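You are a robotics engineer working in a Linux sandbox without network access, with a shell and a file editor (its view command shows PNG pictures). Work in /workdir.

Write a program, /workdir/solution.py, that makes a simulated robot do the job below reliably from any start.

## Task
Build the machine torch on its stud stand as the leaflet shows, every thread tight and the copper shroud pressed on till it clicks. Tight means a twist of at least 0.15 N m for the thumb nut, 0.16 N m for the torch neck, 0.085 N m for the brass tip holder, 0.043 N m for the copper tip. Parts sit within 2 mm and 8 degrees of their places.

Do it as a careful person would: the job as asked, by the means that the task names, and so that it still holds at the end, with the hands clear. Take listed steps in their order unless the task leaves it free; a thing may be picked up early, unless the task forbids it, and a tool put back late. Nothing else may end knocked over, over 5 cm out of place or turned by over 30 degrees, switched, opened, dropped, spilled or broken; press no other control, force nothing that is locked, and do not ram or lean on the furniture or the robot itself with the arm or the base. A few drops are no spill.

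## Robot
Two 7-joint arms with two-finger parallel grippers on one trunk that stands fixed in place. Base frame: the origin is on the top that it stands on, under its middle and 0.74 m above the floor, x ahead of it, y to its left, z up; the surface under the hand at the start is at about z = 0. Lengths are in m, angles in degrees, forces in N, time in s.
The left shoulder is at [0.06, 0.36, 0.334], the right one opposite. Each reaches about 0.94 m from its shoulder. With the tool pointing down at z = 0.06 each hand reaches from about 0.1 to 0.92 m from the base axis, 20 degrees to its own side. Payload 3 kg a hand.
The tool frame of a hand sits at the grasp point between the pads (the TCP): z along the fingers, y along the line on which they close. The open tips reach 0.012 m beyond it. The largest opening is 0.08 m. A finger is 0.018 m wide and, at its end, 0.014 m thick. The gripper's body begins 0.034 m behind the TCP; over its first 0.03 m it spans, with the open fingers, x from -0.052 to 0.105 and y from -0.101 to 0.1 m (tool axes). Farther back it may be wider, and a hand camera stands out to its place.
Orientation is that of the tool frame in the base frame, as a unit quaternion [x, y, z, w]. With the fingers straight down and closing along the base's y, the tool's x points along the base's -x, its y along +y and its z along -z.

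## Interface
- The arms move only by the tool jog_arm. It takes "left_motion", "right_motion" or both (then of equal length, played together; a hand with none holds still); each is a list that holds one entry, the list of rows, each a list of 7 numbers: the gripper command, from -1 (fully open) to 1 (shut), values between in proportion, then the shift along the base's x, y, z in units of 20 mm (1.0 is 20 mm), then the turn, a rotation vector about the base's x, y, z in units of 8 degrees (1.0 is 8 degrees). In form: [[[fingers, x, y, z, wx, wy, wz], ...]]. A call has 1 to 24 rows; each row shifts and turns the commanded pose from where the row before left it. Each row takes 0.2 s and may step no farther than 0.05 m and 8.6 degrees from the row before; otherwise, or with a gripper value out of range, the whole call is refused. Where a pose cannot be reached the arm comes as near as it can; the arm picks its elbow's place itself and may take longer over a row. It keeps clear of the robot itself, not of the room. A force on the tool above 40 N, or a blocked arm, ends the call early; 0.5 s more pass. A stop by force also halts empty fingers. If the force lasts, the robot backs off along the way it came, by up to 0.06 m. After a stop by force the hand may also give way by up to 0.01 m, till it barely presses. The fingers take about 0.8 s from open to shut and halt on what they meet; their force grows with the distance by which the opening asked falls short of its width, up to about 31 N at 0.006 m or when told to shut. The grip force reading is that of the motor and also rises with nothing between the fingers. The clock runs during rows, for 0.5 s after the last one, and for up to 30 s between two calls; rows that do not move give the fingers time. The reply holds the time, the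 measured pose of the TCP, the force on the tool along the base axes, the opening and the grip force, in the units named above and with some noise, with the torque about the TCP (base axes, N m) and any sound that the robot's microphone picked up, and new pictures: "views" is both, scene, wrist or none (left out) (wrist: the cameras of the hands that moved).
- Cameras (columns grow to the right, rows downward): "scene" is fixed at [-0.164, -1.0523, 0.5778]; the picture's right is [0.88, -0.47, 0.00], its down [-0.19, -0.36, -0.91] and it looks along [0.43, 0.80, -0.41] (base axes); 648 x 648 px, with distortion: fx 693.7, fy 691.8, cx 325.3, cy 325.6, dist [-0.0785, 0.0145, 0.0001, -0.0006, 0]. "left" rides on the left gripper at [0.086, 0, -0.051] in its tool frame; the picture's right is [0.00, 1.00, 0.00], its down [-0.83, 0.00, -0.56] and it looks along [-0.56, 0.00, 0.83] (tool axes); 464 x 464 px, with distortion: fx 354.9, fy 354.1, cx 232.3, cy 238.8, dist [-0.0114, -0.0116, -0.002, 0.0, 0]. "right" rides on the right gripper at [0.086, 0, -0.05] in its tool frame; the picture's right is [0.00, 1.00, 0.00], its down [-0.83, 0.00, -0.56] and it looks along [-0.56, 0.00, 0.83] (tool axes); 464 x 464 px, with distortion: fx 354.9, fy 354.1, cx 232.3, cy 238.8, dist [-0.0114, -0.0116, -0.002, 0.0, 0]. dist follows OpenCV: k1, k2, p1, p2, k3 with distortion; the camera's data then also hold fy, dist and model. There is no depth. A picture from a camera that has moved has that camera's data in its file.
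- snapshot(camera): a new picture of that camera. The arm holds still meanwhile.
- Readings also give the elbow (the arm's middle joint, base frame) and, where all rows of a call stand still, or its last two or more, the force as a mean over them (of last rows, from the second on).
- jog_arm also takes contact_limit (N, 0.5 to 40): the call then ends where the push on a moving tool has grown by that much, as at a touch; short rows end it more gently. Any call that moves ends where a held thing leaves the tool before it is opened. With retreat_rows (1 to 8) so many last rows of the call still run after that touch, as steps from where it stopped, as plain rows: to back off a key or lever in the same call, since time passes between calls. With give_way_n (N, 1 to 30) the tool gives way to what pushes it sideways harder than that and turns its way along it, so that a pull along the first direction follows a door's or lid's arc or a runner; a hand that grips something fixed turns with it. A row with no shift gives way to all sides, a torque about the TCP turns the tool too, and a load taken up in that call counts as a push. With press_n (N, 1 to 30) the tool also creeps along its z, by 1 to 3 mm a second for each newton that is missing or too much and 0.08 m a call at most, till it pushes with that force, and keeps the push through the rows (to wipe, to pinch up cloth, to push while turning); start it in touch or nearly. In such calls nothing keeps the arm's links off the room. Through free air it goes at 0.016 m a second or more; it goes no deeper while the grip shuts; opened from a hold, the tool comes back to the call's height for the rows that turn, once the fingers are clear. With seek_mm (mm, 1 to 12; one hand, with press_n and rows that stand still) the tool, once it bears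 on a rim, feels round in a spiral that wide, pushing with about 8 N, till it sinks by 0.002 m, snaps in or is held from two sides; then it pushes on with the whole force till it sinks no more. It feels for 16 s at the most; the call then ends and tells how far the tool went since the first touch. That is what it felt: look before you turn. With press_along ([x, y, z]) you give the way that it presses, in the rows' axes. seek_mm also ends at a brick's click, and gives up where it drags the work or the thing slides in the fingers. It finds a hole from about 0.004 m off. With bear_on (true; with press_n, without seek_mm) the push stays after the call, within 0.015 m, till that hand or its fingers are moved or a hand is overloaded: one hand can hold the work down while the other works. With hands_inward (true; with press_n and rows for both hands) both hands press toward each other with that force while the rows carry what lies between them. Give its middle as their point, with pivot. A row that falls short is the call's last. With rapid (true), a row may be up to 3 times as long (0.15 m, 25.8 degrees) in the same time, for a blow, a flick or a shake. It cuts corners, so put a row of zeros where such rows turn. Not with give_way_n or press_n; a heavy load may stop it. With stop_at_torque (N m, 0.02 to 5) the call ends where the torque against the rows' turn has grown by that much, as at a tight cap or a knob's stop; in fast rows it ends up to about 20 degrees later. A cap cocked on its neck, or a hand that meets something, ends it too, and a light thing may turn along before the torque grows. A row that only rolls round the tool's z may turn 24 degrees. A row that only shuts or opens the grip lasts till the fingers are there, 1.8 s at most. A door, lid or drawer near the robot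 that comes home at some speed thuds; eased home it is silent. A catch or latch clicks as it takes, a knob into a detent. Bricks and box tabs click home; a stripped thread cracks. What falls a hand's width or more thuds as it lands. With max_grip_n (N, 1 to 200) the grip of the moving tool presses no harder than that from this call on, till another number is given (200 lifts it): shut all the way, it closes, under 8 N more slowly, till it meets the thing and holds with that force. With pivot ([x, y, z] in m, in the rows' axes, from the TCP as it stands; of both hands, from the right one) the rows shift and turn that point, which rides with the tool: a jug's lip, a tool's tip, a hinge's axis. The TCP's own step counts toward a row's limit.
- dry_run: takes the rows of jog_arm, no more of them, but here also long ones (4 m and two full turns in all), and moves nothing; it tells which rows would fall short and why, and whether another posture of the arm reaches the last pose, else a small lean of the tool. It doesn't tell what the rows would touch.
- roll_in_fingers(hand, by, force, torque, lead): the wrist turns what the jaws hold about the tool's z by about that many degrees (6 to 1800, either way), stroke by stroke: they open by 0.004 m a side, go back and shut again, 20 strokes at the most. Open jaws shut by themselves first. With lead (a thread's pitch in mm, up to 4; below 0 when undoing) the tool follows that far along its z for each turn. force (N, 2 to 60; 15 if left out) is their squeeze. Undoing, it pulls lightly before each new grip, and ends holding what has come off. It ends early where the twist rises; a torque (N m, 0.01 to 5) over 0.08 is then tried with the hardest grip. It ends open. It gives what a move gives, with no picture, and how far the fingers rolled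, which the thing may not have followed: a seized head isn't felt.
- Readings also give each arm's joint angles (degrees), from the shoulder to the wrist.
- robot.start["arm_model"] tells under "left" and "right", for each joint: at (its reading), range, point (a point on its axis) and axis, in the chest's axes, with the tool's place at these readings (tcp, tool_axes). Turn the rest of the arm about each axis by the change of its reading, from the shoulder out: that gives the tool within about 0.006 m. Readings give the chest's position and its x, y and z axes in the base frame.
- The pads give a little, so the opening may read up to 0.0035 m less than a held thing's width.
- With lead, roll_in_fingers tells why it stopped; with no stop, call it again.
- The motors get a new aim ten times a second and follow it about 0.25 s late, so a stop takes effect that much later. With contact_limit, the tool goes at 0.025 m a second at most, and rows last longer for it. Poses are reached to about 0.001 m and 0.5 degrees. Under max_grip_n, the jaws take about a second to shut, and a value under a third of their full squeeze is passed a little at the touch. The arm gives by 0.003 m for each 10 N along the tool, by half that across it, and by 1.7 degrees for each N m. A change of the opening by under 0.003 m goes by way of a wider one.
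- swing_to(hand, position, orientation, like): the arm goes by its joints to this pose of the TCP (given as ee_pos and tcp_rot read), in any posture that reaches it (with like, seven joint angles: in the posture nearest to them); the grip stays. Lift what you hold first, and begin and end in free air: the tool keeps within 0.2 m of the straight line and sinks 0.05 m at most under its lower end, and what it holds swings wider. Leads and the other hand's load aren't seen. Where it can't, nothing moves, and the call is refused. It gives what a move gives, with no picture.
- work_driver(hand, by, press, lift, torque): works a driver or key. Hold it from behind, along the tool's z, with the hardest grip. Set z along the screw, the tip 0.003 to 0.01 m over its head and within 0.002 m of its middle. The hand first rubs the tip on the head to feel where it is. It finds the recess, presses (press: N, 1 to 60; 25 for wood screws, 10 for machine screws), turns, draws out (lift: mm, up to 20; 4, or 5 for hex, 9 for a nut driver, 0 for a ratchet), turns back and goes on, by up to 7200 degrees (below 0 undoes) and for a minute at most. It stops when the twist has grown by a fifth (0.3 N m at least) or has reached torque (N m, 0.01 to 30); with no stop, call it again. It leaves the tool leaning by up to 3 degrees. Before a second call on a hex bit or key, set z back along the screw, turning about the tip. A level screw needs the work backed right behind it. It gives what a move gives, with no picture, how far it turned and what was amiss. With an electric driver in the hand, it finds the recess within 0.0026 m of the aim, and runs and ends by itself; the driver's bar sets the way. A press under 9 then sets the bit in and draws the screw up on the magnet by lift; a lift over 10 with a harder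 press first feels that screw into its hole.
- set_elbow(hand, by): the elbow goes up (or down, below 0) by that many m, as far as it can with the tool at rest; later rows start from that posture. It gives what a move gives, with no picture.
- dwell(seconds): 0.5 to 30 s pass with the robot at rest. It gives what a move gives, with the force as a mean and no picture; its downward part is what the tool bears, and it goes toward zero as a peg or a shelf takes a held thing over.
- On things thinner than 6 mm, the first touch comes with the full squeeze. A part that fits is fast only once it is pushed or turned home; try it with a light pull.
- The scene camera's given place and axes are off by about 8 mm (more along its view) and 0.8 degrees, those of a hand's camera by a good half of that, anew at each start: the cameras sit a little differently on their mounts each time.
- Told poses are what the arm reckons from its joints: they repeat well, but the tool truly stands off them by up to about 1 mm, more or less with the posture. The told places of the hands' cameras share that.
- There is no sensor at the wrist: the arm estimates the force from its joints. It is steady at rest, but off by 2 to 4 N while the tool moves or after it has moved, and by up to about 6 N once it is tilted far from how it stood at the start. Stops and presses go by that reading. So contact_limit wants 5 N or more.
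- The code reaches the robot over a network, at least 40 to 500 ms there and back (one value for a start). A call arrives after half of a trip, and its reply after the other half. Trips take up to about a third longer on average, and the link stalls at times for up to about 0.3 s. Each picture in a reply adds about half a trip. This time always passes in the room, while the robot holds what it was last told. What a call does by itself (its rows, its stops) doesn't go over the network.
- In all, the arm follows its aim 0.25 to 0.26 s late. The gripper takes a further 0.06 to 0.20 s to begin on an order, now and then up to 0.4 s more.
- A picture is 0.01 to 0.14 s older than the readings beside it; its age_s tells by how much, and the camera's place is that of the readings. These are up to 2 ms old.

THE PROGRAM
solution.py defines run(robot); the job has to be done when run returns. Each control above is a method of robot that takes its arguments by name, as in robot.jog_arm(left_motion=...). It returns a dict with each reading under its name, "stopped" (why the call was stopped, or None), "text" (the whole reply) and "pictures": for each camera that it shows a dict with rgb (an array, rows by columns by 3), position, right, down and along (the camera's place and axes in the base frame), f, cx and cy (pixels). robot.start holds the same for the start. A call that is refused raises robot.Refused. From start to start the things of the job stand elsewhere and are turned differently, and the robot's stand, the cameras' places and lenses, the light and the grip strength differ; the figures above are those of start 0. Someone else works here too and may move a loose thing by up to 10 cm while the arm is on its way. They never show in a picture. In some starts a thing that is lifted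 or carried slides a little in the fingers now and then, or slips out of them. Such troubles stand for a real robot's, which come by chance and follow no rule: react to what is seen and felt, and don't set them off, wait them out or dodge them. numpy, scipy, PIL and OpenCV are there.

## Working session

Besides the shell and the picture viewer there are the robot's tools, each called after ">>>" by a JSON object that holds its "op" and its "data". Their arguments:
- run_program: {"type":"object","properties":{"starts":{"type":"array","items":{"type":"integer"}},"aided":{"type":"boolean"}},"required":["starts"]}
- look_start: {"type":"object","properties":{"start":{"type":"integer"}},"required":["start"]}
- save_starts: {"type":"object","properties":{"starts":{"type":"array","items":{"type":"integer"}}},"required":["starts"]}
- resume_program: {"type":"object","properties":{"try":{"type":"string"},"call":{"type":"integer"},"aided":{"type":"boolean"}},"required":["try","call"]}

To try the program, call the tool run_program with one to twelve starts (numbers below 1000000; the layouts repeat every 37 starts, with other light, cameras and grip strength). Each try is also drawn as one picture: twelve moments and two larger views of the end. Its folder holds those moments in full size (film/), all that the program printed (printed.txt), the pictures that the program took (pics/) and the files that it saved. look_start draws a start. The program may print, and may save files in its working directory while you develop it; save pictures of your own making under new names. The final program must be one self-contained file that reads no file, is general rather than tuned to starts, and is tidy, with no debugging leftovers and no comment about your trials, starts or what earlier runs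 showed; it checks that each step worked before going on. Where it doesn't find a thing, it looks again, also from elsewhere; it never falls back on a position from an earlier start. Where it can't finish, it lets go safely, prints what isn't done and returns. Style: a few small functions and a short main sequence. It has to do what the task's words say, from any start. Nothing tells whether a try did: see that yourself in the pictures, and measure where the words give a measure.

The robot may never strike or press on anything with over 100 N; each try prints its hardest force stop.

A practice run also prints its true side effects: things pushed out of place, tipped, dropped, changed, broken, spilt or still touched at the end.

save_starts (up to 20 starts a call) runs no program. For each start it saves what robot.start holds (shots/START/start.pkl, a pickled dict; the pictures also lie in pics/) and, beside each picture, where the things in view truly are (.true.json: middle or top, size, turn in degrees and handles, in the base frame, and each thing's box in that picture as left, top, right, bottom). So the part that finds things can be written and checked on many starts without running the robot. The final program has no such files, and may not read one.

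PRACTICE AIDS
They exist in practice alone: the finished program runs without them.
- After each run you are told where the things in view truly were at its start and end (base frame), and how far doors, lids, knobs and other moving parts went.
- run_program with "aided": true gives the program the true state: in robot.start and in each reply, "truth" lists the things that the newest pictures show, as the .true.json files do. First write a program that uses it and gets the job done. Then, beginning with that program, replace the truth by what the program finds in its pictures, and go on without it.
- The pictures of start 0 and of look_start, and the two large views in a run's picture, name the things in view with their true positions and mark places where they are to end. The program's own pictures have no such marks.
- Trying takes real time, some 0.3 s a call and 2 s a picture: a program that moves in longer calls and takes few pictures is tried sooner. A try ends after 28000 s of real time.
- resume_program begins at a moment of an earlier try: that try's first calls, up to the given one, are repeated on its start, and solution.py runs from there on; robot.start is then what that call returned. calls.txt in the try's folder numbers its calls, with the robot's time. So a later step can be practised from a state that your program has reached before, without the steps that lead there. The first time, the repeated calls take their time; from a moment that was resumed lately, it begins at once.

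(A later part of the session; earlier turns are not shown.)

View /tmp/a.png

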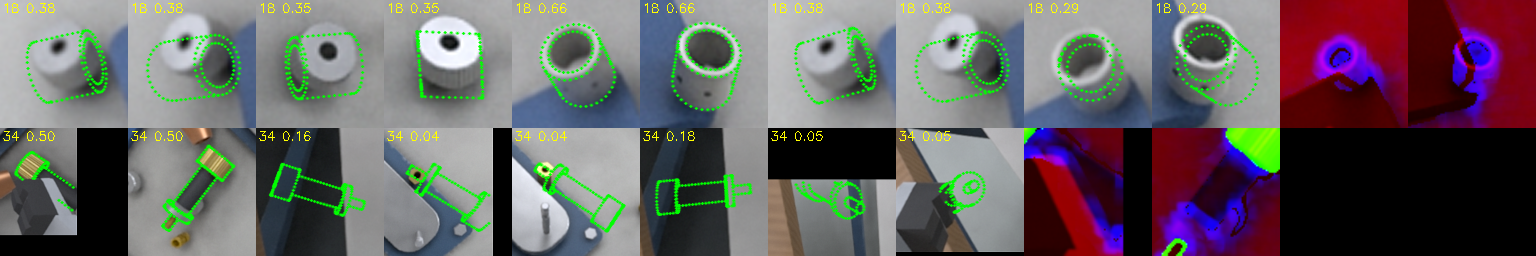

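```bash
cd /workdir && ls && wc -l src/*.py dev/*.py && cat mk.sh && cat src/a_geom.py src/b_shapes.py
```

```text
dev
mk.sh
pics
runs
shots
solution.py
src
start0
    89 src/a_geom.py
   244 src/b_shapes.py
   352 src/c_vision.py
   337 src/d_arm.py
   136 src/e_eyes.py
    21 dev/cols.py
    15 dev/cons.py
    18 dev/cover.py
    10 dev/crops.py
    21 dev/data.py
    21 dev/dbg.py
    56 dev/dims.py
    51 dev/dims2.py
    16 dev/e1.py
    24 dev/e2.py
    51 dev/e3.py
    95 dev/e4.py
    18 dev/e5.py
    28 dev/e6.py
     5 dev/e7.py
    31 dev/e8.py
    24 dev/e9.py
    45 dev/harness.py
    71 dev/lib0.py
    21 dev/load.py
    10 dev/mont.py
    17 dev/off.py
    16 dev/parts.py
    14 dev/sh.py
    21 dev/tfind.py
     9 dev/truth.py
    21 dev/viz.py
   126 dev/x.py
  2034 total
#!/bin/bash
cd /workdir; cat src/*.py dev/harness.py "$@" > solution.py; python3 -m py_compile solution.py && rm -rf __pycache__
"""Builds the machine torch on its stud stand, by the leaflet's twelve steps."""
import math
from dataclasses import dataclass, replace
from functools import cached_property, lru_cache

import cv2
import numpy as np
from scipy.optimize import least_squares
from scipy.spatial.transform import Rotation

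X, Y, UP = np.eye(3)
MM = 0.001


class Failed(Exception):
    """A step could not be carried out."""


# ------------------------------------------------------------------ geometry

def unit(v):
    v = np.asarray(v, float)
    return v / np.maximum(np.linalg.norm(v, axis=-1, keepdims=True), 1e-12)


def turn(axis, degrees):
    """Rotation matrices, for one angle or many."""
    return Rotation.from_rotvec(unit(axis) * np.asarray(degrees, float)[..., None], degrees=True).as_matrix()


def turn_of(R):
    """The rotation vector of R, in degrees."""
    return Rotation.from_matrix(R).as_rotvec(degrees=True)


def angle(a, b):
    return math.degrees(math.acos(np.clip(unit(a) @ unit(b), -1, 1)))


def shortest_turn(a, b):
    axis = np.cross(a, b)
    if np.linalg.norm(axis) < 1e-9:
        axis = np.cross(a, [0.3, 0.5, 0.8])
    return turn(axis, angle(a, b))


def heading(degrees):
    return np.array([math.cos(math.radians(degrees)), math.sin(math.radians(degrees)), 0.0])


def pose(p=(0, 0, 0), R=np.eye(3)):
    """Poses as 4 by 4 matrices, one or many."""
    T = np.zeros(np.broadcast_shapes(np.shape(p)[:-1], np.shape(R)[:-2]) + (4, 4))
    T[..., :3, :3], T[..., :3, 3], T[..., 3, 3] = R, p, 1
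    return T


def frame(p, z, x):
    """The pose at p with the given z axis and its x axis as near to x as can be."""
    z = unit(z)
    y = unit(np.cross(z, x))
    return pose(p, np.column_stack([np.cross(y, z), y, z]))


def inv(T):
    return np.linalg.inv(T)


def apply(T, points):
    return np.asarray(points) @ np.swapaxes(T[..., :3, :3], -1, -2) + (T[:3, 3] if T.ndim == 2 else T[:, None, :3, 3])


def shifted(T, by):
    return pose(T[..., :3, 3] + by, T[..., :3, :3])


def nudged(T, step):
    """T shifted by step[:3] and turned about its own origin by step[3:] (radians)."""
    return pose(T[:3, 3] + step[:3], cv2.Rodrigues(np.asarray(step[3:], float))[0] @ T[:3, :3])


def apart(A, B):
    """Distance and angle between two poses."""
    return np.linalg.norm(A[:3, 3] - B[:3, 3]), np.linalg.norm(turn_of(A[:3, :3] @ B[:3, :3].T))


def grid(*axes):
    """All combinations of the values, one to a row."""
    return np.stack(np.meshgrid(*axes, indexing="ij"), -1).reshape(-1, len(axes))

# ------------------------------------------------------------------ shapes

COLOURS = {   # least and greatest hue (degrees), saturation and lightness, with the table top as white
    "blue": ((-135, 0.15, 0.4), (-105, 9, 9)), "red": ((10, 0.28, 0.4), (38, 9, 9)),
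    "copper": ((36, 0.12, 0.4), (60, 0.6, 9)), "brass": ((62, 0.1, 0.4), (92, 0.48, 9)),
    "yellow": ((62, 0.3, 0.4), (88, 9, 9)), "steel": ((-140, 0.017, 0.62), (-80, 0.2, 9)),
    "white": ((-180, 0, 0.72), (180, 0.12, 9)), "black": ((-180, 0, 0), (180, 0.13, 0.68))}
BIT = {colour: 1 << i for i, colour in enumerate(COLOURS)}
GREYS = BIT["steel"] | BIT["white"] | BIT["black"]
KIN = {"blue": BIT["blue"], "red": BIT["red"] | BIT["copper"] | GREYS, "copper": BIT["copper"] | BIT["red"] | GREYS,
       "brass": BIT["brass"] | BIT["yellow"] | GREYS, "yellow": BIT["brass"] | BIT["yellow"] | GREYS}
OUTLOOKS = np.array([[math.cos(2.39996 * i) * math.sqrt(1 - z * z), math.sin(2.39996 * i) * math.sqrt(1 - z * z), z]
                     for i, z in enumerate(np.linspace(-1, 1, 150))])   # directions spread over the sphere


@dataclass(frozen=True)
class Solid:
    """A prism or cone along z. Its outline is a rounded rectangle (a circle where a = b = 0) or a hexagon."""
    colour: str
    z0: float
    z1: float
    r0: float
    r1: float
    a: float = 0.0
    b: float = 0.0
    x: float = 0.0
    y: float = 0.0
    hexagon: bool = False

    def distance(self, P):
        u, v = np.abs(P[..., 0] - self.x), np.abs(P[..., 1] - self.y)
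        if self.hexagon:
            across = np.maximum(u, 0.5 * u + 0.866 * v)
        else:
            across = np.hypot(np.maximum(u - self.a, 0), np.maximum(v - self.b, 0))
        t = np.clip((P[..., 2] - self.z0) / (self.z1 - self.z0), 0, 1)
        side = across - self.r0 - t * (self.r1 - self.r0)
        end = np.maximum(self.z0 - P[..., 2], P[..., 2] - self.z1)
        return np.hypot(np.maximum(side, 0), np.maximum(end, 0)) + np.minimum(np.maximum(side, end), 0)

    def outermost(self, normals, z):
        """The points of the side, at heights z, that lie farthest along the level normals."""
        r = self.r0 + (z - self.z0) / (self.z1 - self.z0) * (self.r1 - self.r0)
        if self.hexagon:
            corner = (np.floor(np.arctan2(normals[:, 1], normals[:, 0]) / (np.pi / 3)) + 0.5) * np.pi / 3
            normals = np.column_stack([np.cos(corner), np.sin(corner)]) / 0.866
        xy = normals * np.reshape(r, (-1, 1)) + np.sign(normals) * [self.a, self.b] + [self.x, self.y]
        return np.column_stack([xy, np.broadcast_to(z, len(xy))])

    def outline(self, z, step):
        """Evenly spaced points round the side at height z, and the tangents there."""
        turns = (np.arange(181) + 0.5) * np.pi / 90
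        corners = self.outermost(np.column_stack([np.cos(turns), np.sin(turns)]), z)
        along = np.r_[0, np.cumsum(np.linalg.norm(np.diff(corners, axis=0), axis=1) + 1e-12)]
        count = max(10, round(along[-1] / step))
        s = (np.arange(count) + 0.5) / count * along[-1]
        here, ahead = (np.column_stack([np.interp(s + d, along, c) for c in corners.T]) for d in (0, 1e-5))
        return here, unit(ahead - here)

    @cached_property
    def corners(self):
        return np.vstack([self.outline(z, (self.a + self.b + self.r0) / 5)[0] for z in (self.z0, self.z1)])

    def flanks(self, eye, step):
        """Points and tangents of the two lines along which the side turns away from the eye."""
        z = self.z0 + (self.z1 - self.z0) * np.linspace(0, 1, 2 * max(1, round((self.z1 - self.z0) / step)) + 1)[1::2]
        turns = (np.arange(180) + 0.5) * np.pi / 90
        normals = np.column_stack([np.cos(turns), np.sin(turns)])
        slope = (self.r0 - self.r1) / (self.z1 - self.z0)
        to_eye = eye - self.outermost(normals, self.z0)
        facing = (to_eye[:, :2] * normals).sum(1) + slope * to_eye[:, 2] > 0
        rims = normals[facing != np.roll(facing, 1)]
        ends = [self.outermost(rims, height) for height in (self.z0, self.z1)]
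        return self.outermost(np.repeat(rims, len(z), 0), np.tile(z, len(rims))), np.repeat(unit(ends[1] - ends[0]), len(z), 0)


def rod(colour, z0, z1, d0, d1=None, x=0, y=0, hexagon=False):
    return Solid(colour, *(v * MM for v in (z0, z1, d0 / 2, (d1 or d0) / 2, 0, 0, x, y)), hexagon)


def slab(colour, z0, z1, length, width, r, x=0, y=0):
    return Solid(colour, *(v * MM for v in (z0, z1, r, r, length / 2 - r, width / 2 - r, x, y)))


def hole(z, d, x=0, y=0):
    """The mouth of a hole in a level face."""
    return rod("black", z, z + 1, d, x=x, y=y)


class Shape:
    """Solids and hole mouths, with sample points on their edges and faces."""

    def __init__(self, solids, holes=()):
        self.solids, self.holes = solids, holes
        self.height = max(s.z1 for s in solids)
        self.radius = max(math.hypot(abs(s.x) + s.a, abs(s.y) + s.b) + max(s.r0, s.r1) for s in solids)
        self.width = 2 * max(min(s.a, s.b) + s.r0 for s in solids)
        self.round = all(s.a == s.x == s.y == 0 and not s.hexagon for s in solids)
        self.middle, self.size = self.height / 2 * UP, math.hypot(self.radius, self.height / 2)
        self.step = max(2 * MM, self.radius / 20, self.height / 28)
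        levels = [(s, z, r) for s in solids for z, r in ((s.z0, s.r0), (s.z1, s.r1))]
        keys = [(s.x, s.y, s.a, s.colour, z, r) for s, z, r in levels]
        lines = [s.outline(z, self.step) for (s, z, _), key in zip(levels, keys) if keys.count(key) == 1]
        lines += [h.outline(h.z0, min(self.step, 1.6 * MM)) for h in holes]
        self.edges, self.tangents = (np.vstack(part) for part in zip(*lines))
        faces = [(self.face_points(s), s.colour) for s in solids]
        self.skin = np.vstack([points for points, _ in faces])
        self.colours = np.array([BIT[colour] for points, colour in faces for _ in points], np.uint8)
        self.normals = unit(np.column_stack([self.distance(self.skin + e) - self.distance(self.skin - e) for e in 1e-4 * np.eye(3)]))
        self.hues = int(np.bitwise_or.reduce(self.colours)) & ~GREYS

    def face_points(self, s):
        step = 1.6 * self.step
        heights = np.linspace(s.z0, s.z1, 2 * max(1, round((s.z1 - s.z0) / step)) + 1)[1::2]
        points = [s.outline(z, step)[0] for z in heights]
        for z, r in ((s.z0, s.r0), (s.z1, s.r1)):
            for inset in np.arange(1.3 * MM, min(r + s.b, r + s.a), step):
                inner = max(r - inset, 0.5 * MM)
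                less = inset - (r - inner)
                points.append(replace(s, r0=inner, r1=inner, a=max(s.a - less, 0), b=max(s.b - less, 0)).outline(z, step)[0])
        points = np.vstack(points)
        covers = [other for other in self.solids if other is not s] + [replace(h, z0=h.z0 - MM) for h in self.holes]
        return points[np.all([c.distance(points) > 0.5 * MM for c in covers] + [np.ones(len(points))], axis=0)]

    def distance(self, P):
        return np.min([s.distance(P) for s in self.solids], axis=0)

    def hides(self, points, eye):
        """Which of its own points the shape hides from the eye."""
        depths = np.array([0.8, 2, 4, 6.5, 10, 14, 19, 25, 32, 40, 52])[:, None, None] * MM
        return (self.distance(points + depths * unit(eye - points)) < -0.12 * MM).any(0)

    def seen_from(self, eye):
        """The edge points with their tangents, and the face points with their colours, that the eye sees."""
        lines = [(self.edges, self.tangents)] + [s.flanks(eye, self.step) for s in self.solids]
        edges, tangents = (np.vstack(part) for part in zip(*lines))
        facing = np.flatnonzero((unit(eye - self.skin) * self.normals).sum(1) > 0.45)
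        shown = ~self.hides(np.vstack([edges, self.skin[facing]]), eye)
        a, b = shown[:len(edges)], facing[shown[len(edges):]]
        return edges[a], tangents[a], self.skin[b], self.colours[b]

    def halo(self, eye):
        """Points just outside the outline that the eye sees."""
        outward = turn(eye - self.middle, np.arange(16) * 22.5) @ unit(np.cross(eye - self.middle, [0.3, 0.5, 0.8]))
        return self.edges[(outward @ self.edges.T).argmax(1)] + 3 * MM * outward

    @lru_cache(maxsize=None)
    def outlook(self, index):
        """A few points seen from that direction, about the middle (edges, their ends, faces, halo), and colours."""
        eye = self.middle + 0.4 * OUTLOOKS[index]
        edges, tangents, skin, colours = self.seen_from(eye)
        a, b = (np.linspace(0, len(points) - 1, count).astype(int) for points, count in ((edges, 48), (skin, 32)))
        points = np.vstack([edges[a], edges[a] + MM * tangents[a], skin[b], self.halo(eye)]) - self.middle
        return points.astype(np.float32), colours[b]


@dataclass(eq=False)
class Thing:
    kind: str
    T: np.ndarray
    score: float = 0.0

    @property
    def shape(self):
        return SHAPES[self.kind]

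    @property
    def axis(self):
        return self.T[:3, 2]

    @property
    def middle(self):
        return self.at(self.shape.height / 2)

    def at(self, z, x=0.0, y=0.0):
        return apply(self.T, [x, y, z])

    def distance(self, P, within=0.05):
        """How far the points are from it, up to the given bound."""
        result = np.full(P.shape[:-1], within)
        local = apply(inv(self.T), P)
        near = ((np.abs(local[..., :2]).max(-1) < self.shape.radius + within)
                & (local[..., 2] < self.shape.height + within))
        if near.any():
            result[near] = np.minimum(within, self.shape.distance(local[near]))
        return result


STUDS = (-48.15, 48.15)
POCKETS = [(x, y) for x in (-19, 19) for y in (-11.55, 11.55)]


def plate(colour, z0, z1):
    return slab(colour, z0, z1, 122.3, 50.2, 20.4)


def stud_holes(z):
    return [hole(z, 6.4, x) for x in STUDS]


def tube(colour, height, outside, bore):
    return Shape([rod(colour, 0, height, outside)], [hole(0, bore), hole(height, bore)])


def board(length, width, pegs, ribs=()):
    return Shape([slab("blue", 0, 11.8, length, width, 7)] + [rod("white", 11.8, 22, d, x=x, y=y) for x, y, d in pegs]
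                 + [slab("white", 11.8, top, 8, 41, 0.5, x, y) for x, y, top in ribs])


SHAPES = {   # lengths in mm
    "plate board": board(261, 234, [(x, y, 6) for x in (-100.7, -50.7) for y in (-42.9, 27)],
                         [(x, y, top) for x in (24, 84) for y, top in ((77.5, 25), (-2.7, 19), (-82.8, 19))]),
    "neck board": board(201, 219, [(-69, 74.5, 14), (-9, 74.5, 17), (61, 44.7, 20.5), (-69, -0.5, 7), (-9, -0.5, 7),
                                   (-69, -75.5, 5), (-9, -75.5, 5.5), (61, -55.2, 11.5)]),
    "stand": Shape([slab("blue", 0, 8, 169.2, 79.2, 9), plate("steel", 8, 21.7)]
                   + [rod("steel", 21.7, 84.7, 5.9, x=x) for x in STUDS]
                   + [rod("steel", 8, 11, 11, x=x, y=y) for x in (-74.3, 74.3) for y in (-29.2, 29.2)]),
    "insulating plate": Shape([plate("copper", 0, 7.8)], stud_holes(0) + stud_holes(7.8)),
    "neck plate": Shape([plate("black", 12, 21.6), rod("black", 21.6, 25.5, 25), rod("brass", 25.5, 37.5, 11.6)]
                        + [rod("black", 0, 12, 14, x=x) for x in STUDS], stud_holes(0) + stud_holes(21.6)),
    "spring housing": Shape([plate("steel", 0, 16)],
                            stud_holes(0) + stud_holes(16) + [hole(16, 12.6, x, y) for x, y in POCKETS]),
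    "copper shroud": Shape([rod("copper", 0, 37.9, 27.1), rod("copper", 37.9, 58.1, 27.1, 19.7)],
                           [hole(0, 23), hole(58.1, 14.9)]),
    "torch neck": Shape([rod("brass", 0, 16.5, 28.6), rod("black", 16.5, 61.4, 17.4), rod("steel", 61.4, 67.6, 27.1),
                         rod("brass", 67.6, 83.9, 7.7)], [hole(0, 12.5)]),
    "insulator ring": tube("red", 8.1, 19.7, 8.4),
    "die spring": tube("yellow", 23, 11.4, 7.5),
    "copper tip": Shape([rod("copper", 0, 6.7, 5.6), rod("copper", 6.7, 22.1, 9.9), rod("copper", 22.1, 28.9, 9.9, 5.6)]),
    "brass tip holder": Shape([rod("brass", 0, 24, 12.9, hexagon=True)], [hole(0, 8.2), hole(24, 6)]),
    "thumb nut": Shape([rod("white", 0, 4.8, 13.7), rod("white", 4.8, 14.1, 21.9)], [hole(0, 6.3), hole(14.1, 6.3)]),
    "gas diffuser": tube("white", 19.5, 20.7, 15.2),
    "robot's foot": Shape([slab("white", 0, 22, 196, 196, 8, x=-56), rod("white", 0, 100, 140)]),
    "leaflet": Shape([slab("white", 0, 150, 300, 450, 2)]),
    "clutter": Shape([slab("white", 0, 110, 700, 1600, 2)]),
    "leaflet's strip": Shape([slab("white", 0, 290, 300, 1200, 2)]),
}
FIXTURES = ("plate board", "neck board", "stand")
PLATES = ("insulating plate", "neck plate", "spring housing")
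LONG_PARTS = ("copper shroud", "torch neck")
SMALL_PARTS = ("insulator ring", "die spring", "copper tip", "brass tip holder", "thumb nut", "gas diffuser")
TWO_ENDED = ("insulator ring", "die spring", "gas diffuser")   # these go in either way up
COUNTS = {"die spring": 4, "thumb nut": 2}
```

```bash
cd /workdir && cat src/c_vision.py
```

```text
# ------------------------------------------------------------------ pictures

EDGE = 0.018   # the change of tone over a pixel that counts as half an edge
DETAIL = 1.5e-4
QUARTER = np.array([[0, 1], [-1, 0]], np.float32)


def sample(image, xy, how=cv2.INTER_LINEAR, border=cv2.BORDER_REPLICATE):
    """The image's values at the points (any leading shape)."""
    flat = np.asarray(xy, np.float32).reshape(-1, 2)
    places = np.resize(flat, (math.ceil(max(len(flat), 1) / 200), 200, 2))
    values = cv2.remap(image, places, None, how, borderMode=border)
    return values.reshape(-1, *image.shape[2:])[:len(flat)].reshape(*xy.shape[:-1], *image.shape[2:])


def pixels(image, xy):
    return sample(image, xy, cv2.INTER_NEAREST, cv2.BORDER_CONSTANT)


def hidden(P, eye, things):
    """Which of the points lie behind the things."""
    way, covered = unit(eye - P), np.zeros(len(P), bool)
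    for thing in things:
        ahead = np.maximum(((thing.middle - P) * way).sum(1), 0)
        size = thing.shape.size
        if (np.linalg.norm(P + ahead[:, None] * way - thing.middle, axis=1) < size).any():
            ahead = np.maximum(ahead - size, 1.5 * MM)
            for _ in range(10):
                distance = thing.distance(P + ahead[:, None] * way)
                covered |= distance < -0.2 * MM
                ahead += np.maximum(distance + 0.5 * MM, 1.5 * MM)
    return covered


class View:
    """A picture of a hand's camera, with the camera's corrected pose."""

    def __init__(self, picture, arm):
        self.arm, self.rgb = arm, picture["rgb"]
        self.told = frame(picture["position"], picture["along"], picture["right"])
        self.T = self.told @ arm.mount
        self.focal, self.centre = (picture["f"], picture["fy"]), (picture["cx"], picture["cy"])
        self.dist = [float(k) for k in picture["dist"]]
        self.size = self.rgb.shape[0]
        self.robot = np.full(self.rgb.shape[:2], 9999, np.uint16)   # how many mm away the robot's own body is

    @property
    def eye(self):
        return self.T[:3, 3]

    @cached_property
    def tones(self):
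        """Lightness, red against green, and yellow against blue."""
        rgb = cv2.GaussianBlur(self.rgb.astype(np.float32) / np.float32(self.arm.white), (0, 0), 0.7)
        r, g, b = cv2.split(np.sqrt(rgb + np.float32(0.05)))
        return cv2.merge([(r + g + b) / 3, 1.2 * (r - g), 1.2 * ((r + g) / 2 - b)])

    @cached_property
    def colours(self):
        """For each pixel, the bits of the colours that it may be."""
        light, a, b = cv2.split(cv2.GaussianBlur(self.tones, (0, 0), 0.7))
        image = cv2.merge([np.degrees(np.arctan2(b, a)), np.hypot(a, b) / light, light])
        bits = sum(cv2.inRange(image, *(tuple(map(float, end)) for end in COLOURS[name])) & BIT[name] for name in COLOURS)
        return np.where(self.robot < 9999, bits & (255 - GREYS), bits)

    @cached_property
    def detail(self):
        """From 0 to 1, how much the lightness changes in every direction near each pixel."""
        least = cv2.cornerMinEigenVal(self.tones[..., 0], 9, 3)
        return least / (least + np.float32(DETAIL))

    def unexplained(self, things):
        """The colours that are left when those of the known things are taken out."""
        bits = self.colours.copy()
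        for thing in things:
            for solid in thing.shape.solids:
                xy = self.project(apply(thing.T, solid.corners)).round().astype(np.int32)
                low, high = np.clip([xy.min(0) - 3, xy.max(0) + 4], 0, self.size)
                if (high > low).all():
                    hull, part = cv2.convexHull(xy - low), bits[low[1]:high[1], low[0]:high[0]]
                    gone = 255 if thing.kind == "leaflet" else KIN.get(solid.colour, GREYS)
                    mask = cv2.fillConvexPoly(np.zeros_like(part), hull, gone)
                    part &= ~cv2.polylines(mask, [hull], True, gone | GREYS, 4)
        return bits

    def project(self, P):
        T = inv(self.T).astype(P.dtype)
        x, y, z = np.moveaxis(P @ T[:3, :3].T + T[:3, 3], -1, 0)
        x, y = (np.clip(v / np.maximum(z, 1e-3), -1.3, 1.3) for v in (x, y))
        k1, k2, p1, p2, _ = self.dist
        rr = x * x + y * y
        stretch = 1 + rr * (k1 + rr * k2) + 2 * (p2 * x + p1 * y)
        return np.stack([(x * stretch + rr * p2) * self.focal[0] + self.centre[0],
                         (y * stretch + rr * p1) * self.focal[1] + self.centre[1]], -1)

    def rays(self, xy):
        """The rays through the pixels, in the camera's frame."""
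        K = np.array([[self.focal[0], 0, self.centre[0]], [0, self.focal[1], self.centre[1]], [0, 0, 1]])
        flat = cv2.undistortPoints(np.asarray(xy, float).reshape(-1, 1, 2), K, np.array(self.dist))[:, 0]
        return np.column_stack([flat, np.ones(len(flat))])

    def depth(self, P):
        return np.maximum((P - self.eye) @ self.T[:3, 2], 0.01)

    def shows(self, P, xy=None):
        """Which of the points are in the picture and not behind the robot."""
        xy = self.project(P) if xy is None else xy
        inside = np.abs(xy - self.size / 2) < self.size / 2 - 4
        return inside[..., 0] & inside[..., 1] & (pixels(self.robot, xy) * MM > self.depth(P))

    def outline(self, thing, others=()):
        """The thing's edge points in sight (in the room, in the picture), their normals, and its faces in sight."""
        edges, tangents, skin, colours = thing.shape.seen_from(apply(inv(thing.T), self.eye))
        P = apply(thing.T, np.vstack([edges, skin]))
        xy = self.project(P)
        shown = self.shows(P, xy) & ~hidden(P, self.eye, others)
        a, b = np.flatnonzero(shown[:len(edges)]), shown[len(edges):]
        along = unit(self.project(P[a] + 1e-4 * tangents[a] @ thing.T[:3, :3].T) - xy[a])
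        return P[a], xy[a], along @ QUARTER, xy[len(edges):][b], colours[b], shown.mean()

    def find_edges(self, xy, normals, width):
        """For each point, the offset along its normal to the likeliest edge, and how clear that edge is (0 to 1)."""
        offsets = np.arange(-width - 1, width + 1.01, 0.5)
        line = xy[:, None] + offsets[:, None] * normals[:, None]
        profile = sum(sample(self.tones, line + k * (normals @ QUARTER)[:, None]) for k in (-1, 0, 1)) / 3
        slope = np.linalg.norm(profile[:, 2:] - profile[:, :-2], axis=2)
        left, middle, right = slope[:, :-2], slope[:, 1:-1], slope[:, 2:]
        offsets = offsets[2:-2]
        merit = np.sqrt(middle) * (middle >= left) * (middle >= right) * np.exp(-0.7 * (offsets / width) ** 2)
        best = np.arange(len(xy)), merit.argmax(1)
        l, m, r = left[best], middle[best], right[best]
        between = np.clip(0.25 * (l - r) / np.minimum(l - 2 * m + r, -1e-9), -0.3, 0.3)
        return offsets[best[1]] + between, (merit[best] > 0) * m * m / (m * m + EDGE * EDGE)


# ------------------------------------------------------------------ finding things in pictures

FREE = (20, 20, 20, 20, 20, 20)        # how far a guess may be off: mm along x, y, z and degrees about them
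LEVEL = (20, 20, 0.3, 0.001, 0.001, 20)
LIKELY = 0.22                          # the least rating of a thing that is taken to be there


def fit(thing, views, spread=FREE, others=(), axes=np.eye(3)):
    """The thing moved so that its edges lie on those in the views. spread is meant along the given axes."""
    axes = np.kron(np.eye(2), axes)
    prior = axes @ np.diag((np.array(spread) * np.repeat([MM, np.pi / 180], 3)) ** -2.0) @ axes.T
    centre = pose(thing.shape.middle)
    start = T = thing.T @ centre
    for width in (14, 9, 6, 6, 4, 3, 2, 2, 1.5)[0 if thing.shape.size > 0.09 else 2 if thing.shape.size > 0.04 else 4:]:
        H, g = prior, prior @ np.r_[start[:3, 3] - T[:3, 3], np.radians(turn_of(start[:3, :3] @ T[:3, :3].T))]
        for view in views:
            P, xy, normals = view.outline(Thing(thing.kind, T @ inv(centre)), others)[:3]
            if len(P) < 5:
                continue
            offsets, clear = view.find_edges(xy, normals, width)
            push = np.column_stack([((view.project(P + 1e-4 * e) - xy) * normals).sum(1) * 1e4 for e in np.eye(3)])
            J = np.hstack([push, np.cross(P - T[:3, 3], push)])
            weights = clear / (1 + (offsets / (0.35 * width)) ** 2)
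            H, g = H + J.T @ (weights[:, None] * J), g + J.T @ (weights * offsets)
        T = nudged(T, np.linalg.solve(H, g))
    return Thing(thing.kind, T @ inv(centre))


def rate(thing, views, others=()):
    """How well the views bear the thing out, from 0 to 1, by its edges and its colours."""
    sums, weight = np.zeros(3), 0
    for view in views:
        _, xy, normals, faces, bits, share = view.outline(thing, others)
        if len(xy) > 4 and len(faces) > 2:
            offsets, clear = view.find_edges(xy, normals, 2)
            halo = view.project(apply(thing.T, thing.shape.halo(apply(inv(thing.T), view.eye))))
            left = view.unexplained(others)
            colour = 0.35 * (pixels(view.colours, faces) & bits > 0) + 0.65 * (pixels(left, faces) & bits > 0)
            sums += share * np.array([np.mean(clear * np.exp(-(offsets / 1.2) ** 2)), colour.mean(),
                                      np.mean(pixels(left, halo) & thing.shape.hues > 0)])
            weight += share
    return merit(*sums / max(weight, 0.01)) * min(1, weight / np.clip(0.6 * len(views), 0.6, 1.4))


def clash(thing, others):
    """Which share of the thing would lie in the table or in another thing."""
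    inside = apply(thing.T, thing.shape.skin - 2.5 * MM * thing.shape.normals)
    return max(np.mean(distances < 0) for distances in [inside[:, 2]] + [other.distance(inside, 0.01) for other in others])


def merit(edge, colour, spill):
    return edge * np.minimum(1, colour / 0.8) ** 0.7 * (1 - spill) ** 1.5


def glance(shape, T, sights, blur):
    """A quick, rough rating of many poses of the shape's middle."""
    sums = weight = 0
    for view, colours in sights:
        toward = np.einsum("nij,ni->nj", T[:, :3, :3], view.eye - T[:, :3, 3])
        used, index = np.unique((toward @ OUTLOOKS.T).argmax(1), return_inverse=True)
        points, bits = (np.array(part)[index] for part in zip(*map(shape.outlook, used)))
        P = apply(T.astype(np.float32), points)
        xy = view.project(P)
        shown = view.shows(P[:, :48], xy[:, :48])
        along = xy[:, 48:96] - xy[:, :48]
        width = max(1.2, float(blur * view.focal[0] / view.depth(T[0, :3, 3])))
        normals = along @ QUARTER * (width / (np.hypot(along[..., :1], along[..., 1:]) + 1e-6))
        step = sample(view.tones, xy[:, :48] + normals) - sample(view.tones, xy[:, :48] - normals)
        step = np.einsum("nij,nij->ni", step, step)
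        seen = pixels(colours, xy[:, 96:])
        sums = sums + np.array([(shown * step / (step + (EDGE * (1.5 + 0.5 * width)) ** 2)).mean(1),
                                (seen[:, :32] & bits > 0).mean(1), (seen[:, 32:] & shape.hues > 0).mean(1)])
        weight = weight + shown.mean(1)
    return merit(*np.minimum(1, sums / np.maximum(weight, min(len(sights), 1.6))))


def spots(shape, sights, places):
    """Of the places, those where two or more views show a patch of the shape's colours, the best first."""
    bits = np.bitwise_or.reduce(shape.colours[shape.colours != BIT["white"]])
    small_and_grey = not shape.hues and shape.round
    total, count = np.zeros((2, len(places)))
    for view, colours in sights:
        xy = view.project(places)
        shown = view.shows(places, xy)
        if shown.any():
            mask = (colours & GREYS > 0) * view.detail if small_and_grey else (colours & bits > 0).astype(np.float32)
            size = 1 + round(0.8 * shape.width * view.focal[0] / np.median(view.depth(places[shown])))
            patch = cv2.blur(mask, (size, size)) - 0.8 * cv2.blur(mask, (4 * size, 4 * size))
            total[shown] += np.sqrt(sample(patch, xy[shown]).clip(0))
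            count += shown
    evidence = (total / (count + 0.2)) ** 2 * (count > 1)
    least = max(0.03, 0.2 * evidence.max(initial=0))
    while evidence.max(initial=0) > least:
        spot = places[evidence.argmax()]
        evidence[np.linalg.norm((places - spot) * [1, 1, 0.4], axis=1) < max(min(1.7 * shape.radius, 0.06), 0.7 * shape.height)] = 0
        yield spot


def lowering(shape, spot, things):
    """A function that lowers poses of the shape's middle onto the table or the level things near the spot."""
    cells = (np.arange(100) - 50) * 2 * MM
    floor, heights = grid(spot[1] + cells, spot[0] + cells, [0])[:, [1, 0, 2]], np.zeros(100 * 100, np.float32)
    for thing in things:
        if thing.axis[2] > 0.99 and thing.distance(spot[None], 0.1)[0] < 0.08:
            local = apply(inv(thing.T), floor) * [1, 1, 0]
            for solid in thing.shape.solids:
                over = solid.distance(local + (solid.z0 + solid.z1) / 2 * UP) < -1.5 * MM
                heights[over] = np.maximum(heights[over], thing.T[2, 3] + solid.z1)
    feet = shape.edges[::1 + len(shape.edges) // 60] - shape.middle

    def lower(T):
        P = apply(T, feet)
        under = pixels(heights.reshape(100, 100), (P[..., :2] - spot[:2]) / (2 * MM) + 50)
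        return shifted(T, (under - P[..., 2]).max(1)[:, None] * UP)
    return lower


def attitudes(kind):
    """The ways in which a thing of that kind may rest, and which of them are level."""
    if kind in FIXTURES:
        tilts = [(0, 0, yaw) for yaw in range(0, 360, 12)]
    elif kind in PLATES:
        tilts = [(tilt, way, yaw) for tilt, way in ((0, 0), (20, 0), (20, 90), (20, 180), (20, 270)) for yaw in range(0, 180, 15)]
    else:
        ends = (0,) if kind in TWO_ENDED else (0, 180)
        tilts = [(end, 0, yaw) for end in ends for yaw in range(0, 60, 60 if SHAPES[kind].round else 20)]
        tilts += [(tilt, 90, yaw) for tilt in (90, 72, 108)[:3 if kind in LONG_PARTS else 1] for yaw in range(0, 180 * len(ends), 15)]
        tilts += [(abs(end - tilt), 0, yaw + tilt) for end in ends for tilt in (30, 60) for yaw in range(0, 360, 60)]
    tilt, way, yaw = np.array(tilts, float).T
    return turn(UP, yaw + way) @ turn(Y, tilt) @ turn(UP, -way), tilt % 90 == 0


def climb(kind, spot, sights, others):
    """The few likeliest resting poses of the middle near the spot: the best of a grid, bettered by ever smaller steps."""
    shape, rng = SHAPES[kind], np.random.default_rng(0)
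    lower = lowering(shape, spot, [] if kind in FIXTURES else others)
    R, level = attitudes(kind)
    shift = 0.11 * shape.width
    offsets = grid(np.arange(-2, 3), np.arange(-2, 3), [0]) * 1.4 * shift + np.linspace(-0.4, 0.4, 25)[rng.permutation(25), None] * (
        R[:, None, :, 2] * max(0, shape.height - shape.width) + R[:, None, :, 0] * (2 * shape.radius - shape.width) * (kind in PLATES))
    T = pose(spot + offsets, R[:, None])
    for keep in (20, 16, 12, 9, 7, 5, 4, 4):
        T = lower(T.reshape(-1, 4, 4)).reshape(T.shape)
        ratings = glance(shape, T.reshape(-1, 4, 4), sights, 0.6 * shift).reshape(T.shape[:2])
        order = np.argsort(-ratings.max(1) * np.where(level, 1, 0.9))[:keep]
        best, level = T[order, ratings.argmax(1)[order]], level[order]
        steps = rng.normal(0, 1, (len(best), 16, 6)) * shift * np.repeat([1, 1.5 / shape.size], 3) * (np.arange(16) > 0)[:, None]
        steps[level, :, 3:5] = 0
        R = Rotation.from_rotvec(steps[..., 3:].reshape(-1, 3)).as_matrix().reshape(-1, 16, 3, 3)
        T = pose(best[:, None, :3, 3] + steps[..., :3], R @ best[:, None, :3, :3])
        shift = max(0.66 * shift, 0.3 * MM)
    return best


def refit(thing, views, others):
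    """The thing fitted to the views and rated: level, unless it clearly fits better at a slant."""
    tilt, middle = angle(thing.axis, UP), pose(thing.shape.middle)
    slant = 90 * round(tilt / 90) - tilt
    options = []
    if abs(slant) < 15:
        levelled = nudged(thing.T @ middle, np.r_[0, 0, 0, unit(np.cross(UP, thing.axis)) * math.radians(slant)])
        options.append((fit(Thing(thing.kind, levelled @ inv(middle)), views, LEVEL), 1))
    if thing.kind not in FIXTURES:
        options.append((fit(thing, views), 0.9))
    for option, odds in options:
        option.score = rate(option, views, others) * odds * max(0, 1 - 4 * clash(option, others))
    return max((option for option, _ in options), key=lambda option: option.score)


def settle_on(kind, middles, views, others):
    """The best thing that comes of these poses of its middle, or of turning the best of them about."""
    shape = SHAPES[kind]
    distinct = [T for i, T in enumerate(middles) if not any(
        np.linalg.norm(T[:3, 3] - U[:3, 3]) < 2 * MM and angle(T[:3, 2], U[:3, 2]) < 10
        and (shape.round or angle(T[:3, 0], U[:3, 0]) < 5) for U in middles[:i])]
    things = [refit(Thing(kind, T @ pose(-shape.middle)), views, others) for T in distinct[:3]]
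    best = max(things, key=lambda thing: thing.score)
    flips = [turn(UP, a) for a in (90, 180, 270)] if kind in FIXTURES else [turn(X, 180)] * (kind not in PLATES + TWO_ENDED)
    things += [refit(Thing(kind, best.T @ pose(shape.middle, R) @ pose(-shape.middle)), views, others) for R in flips]
    return max(things, key=lambda thing: thing.score)


def nearest_views(views, point):
    return sorted((view for view in views if view.shows(point[None])[0]), key=lambda view: np.linalg.norm(view.eye - point))[:4]


def candidates(kind, views, known, tries):
    """Things of that kind that the views may show besides the known ones."""
    shape, sights = SHAPES[kind], {view: view.unexplained(known) for view in views}
    step = max(3 * MM, shape.width / 8)
    heights = [0.01] if kind in FIXTURES else np.arange(0.006, max(shape.height / 2, shape.width / 2) + 0.02, 0.01)
    eyes = np.array([view.eye for view in views])
    places = grid(np.arange(0.06, 0.62, step), np.arange(eyes[:, 1].min() - 0.2, eyes[:, 1].max() + 0.2, step), heights)
    places = places.astype(np.float32)
    for spot, _ in zip(spots(shape, sights.items(), places), range(tries)):
        close = nearest_views(views, spot)
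        near = [thing for thing in known if thing.distance(spot[None], 0.2)[0] < 0.1 + shape.radius]
        yield settle_on(kind, climb(kind, spot, [(view, sights[view]) for view in close], near), close, near)


def lacking(kind, known):
    return COUNTS.get(kind, 1) - sum(thing.kind == kind for thing in known)


def take_stock(views, known):
    """Adds to the known things those missing ones that the views show. Where kinds compete, the best fit wins."""
    for group in (FIXTURES, FIXTURES, PLATES, LONG_PARTS, SMALL_PARTS, PLATES + LONG_PARTS + SMALL_PARTS):
        found = [thing for kind in group if lacking(kind, known)
                 for thing in candidates(kind, views, known, lacking(kind, known) + 2 + 2 * (not SHAPES[kind].hues))]
        for thing in found: note('   cand', thing.kind, round(thing.score, 2), thing.middle.round(3), round(angle(thing.axis, UP)))
        while found := [thing for thing in found if lacking(thing.kind, known) and thing.score > LIKELY]:
            known.append(max(found, key=lambda thing: thing.score))
            found.remove(known[-1])
            for i, thing in enumerate(found):
                if known[-1].distance(thing.middle[None], 0.2)[0] < thing.shape.size + 0.02:
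                    found[i] = refit(thing, nearest_views(views, thing.middle), known)
```

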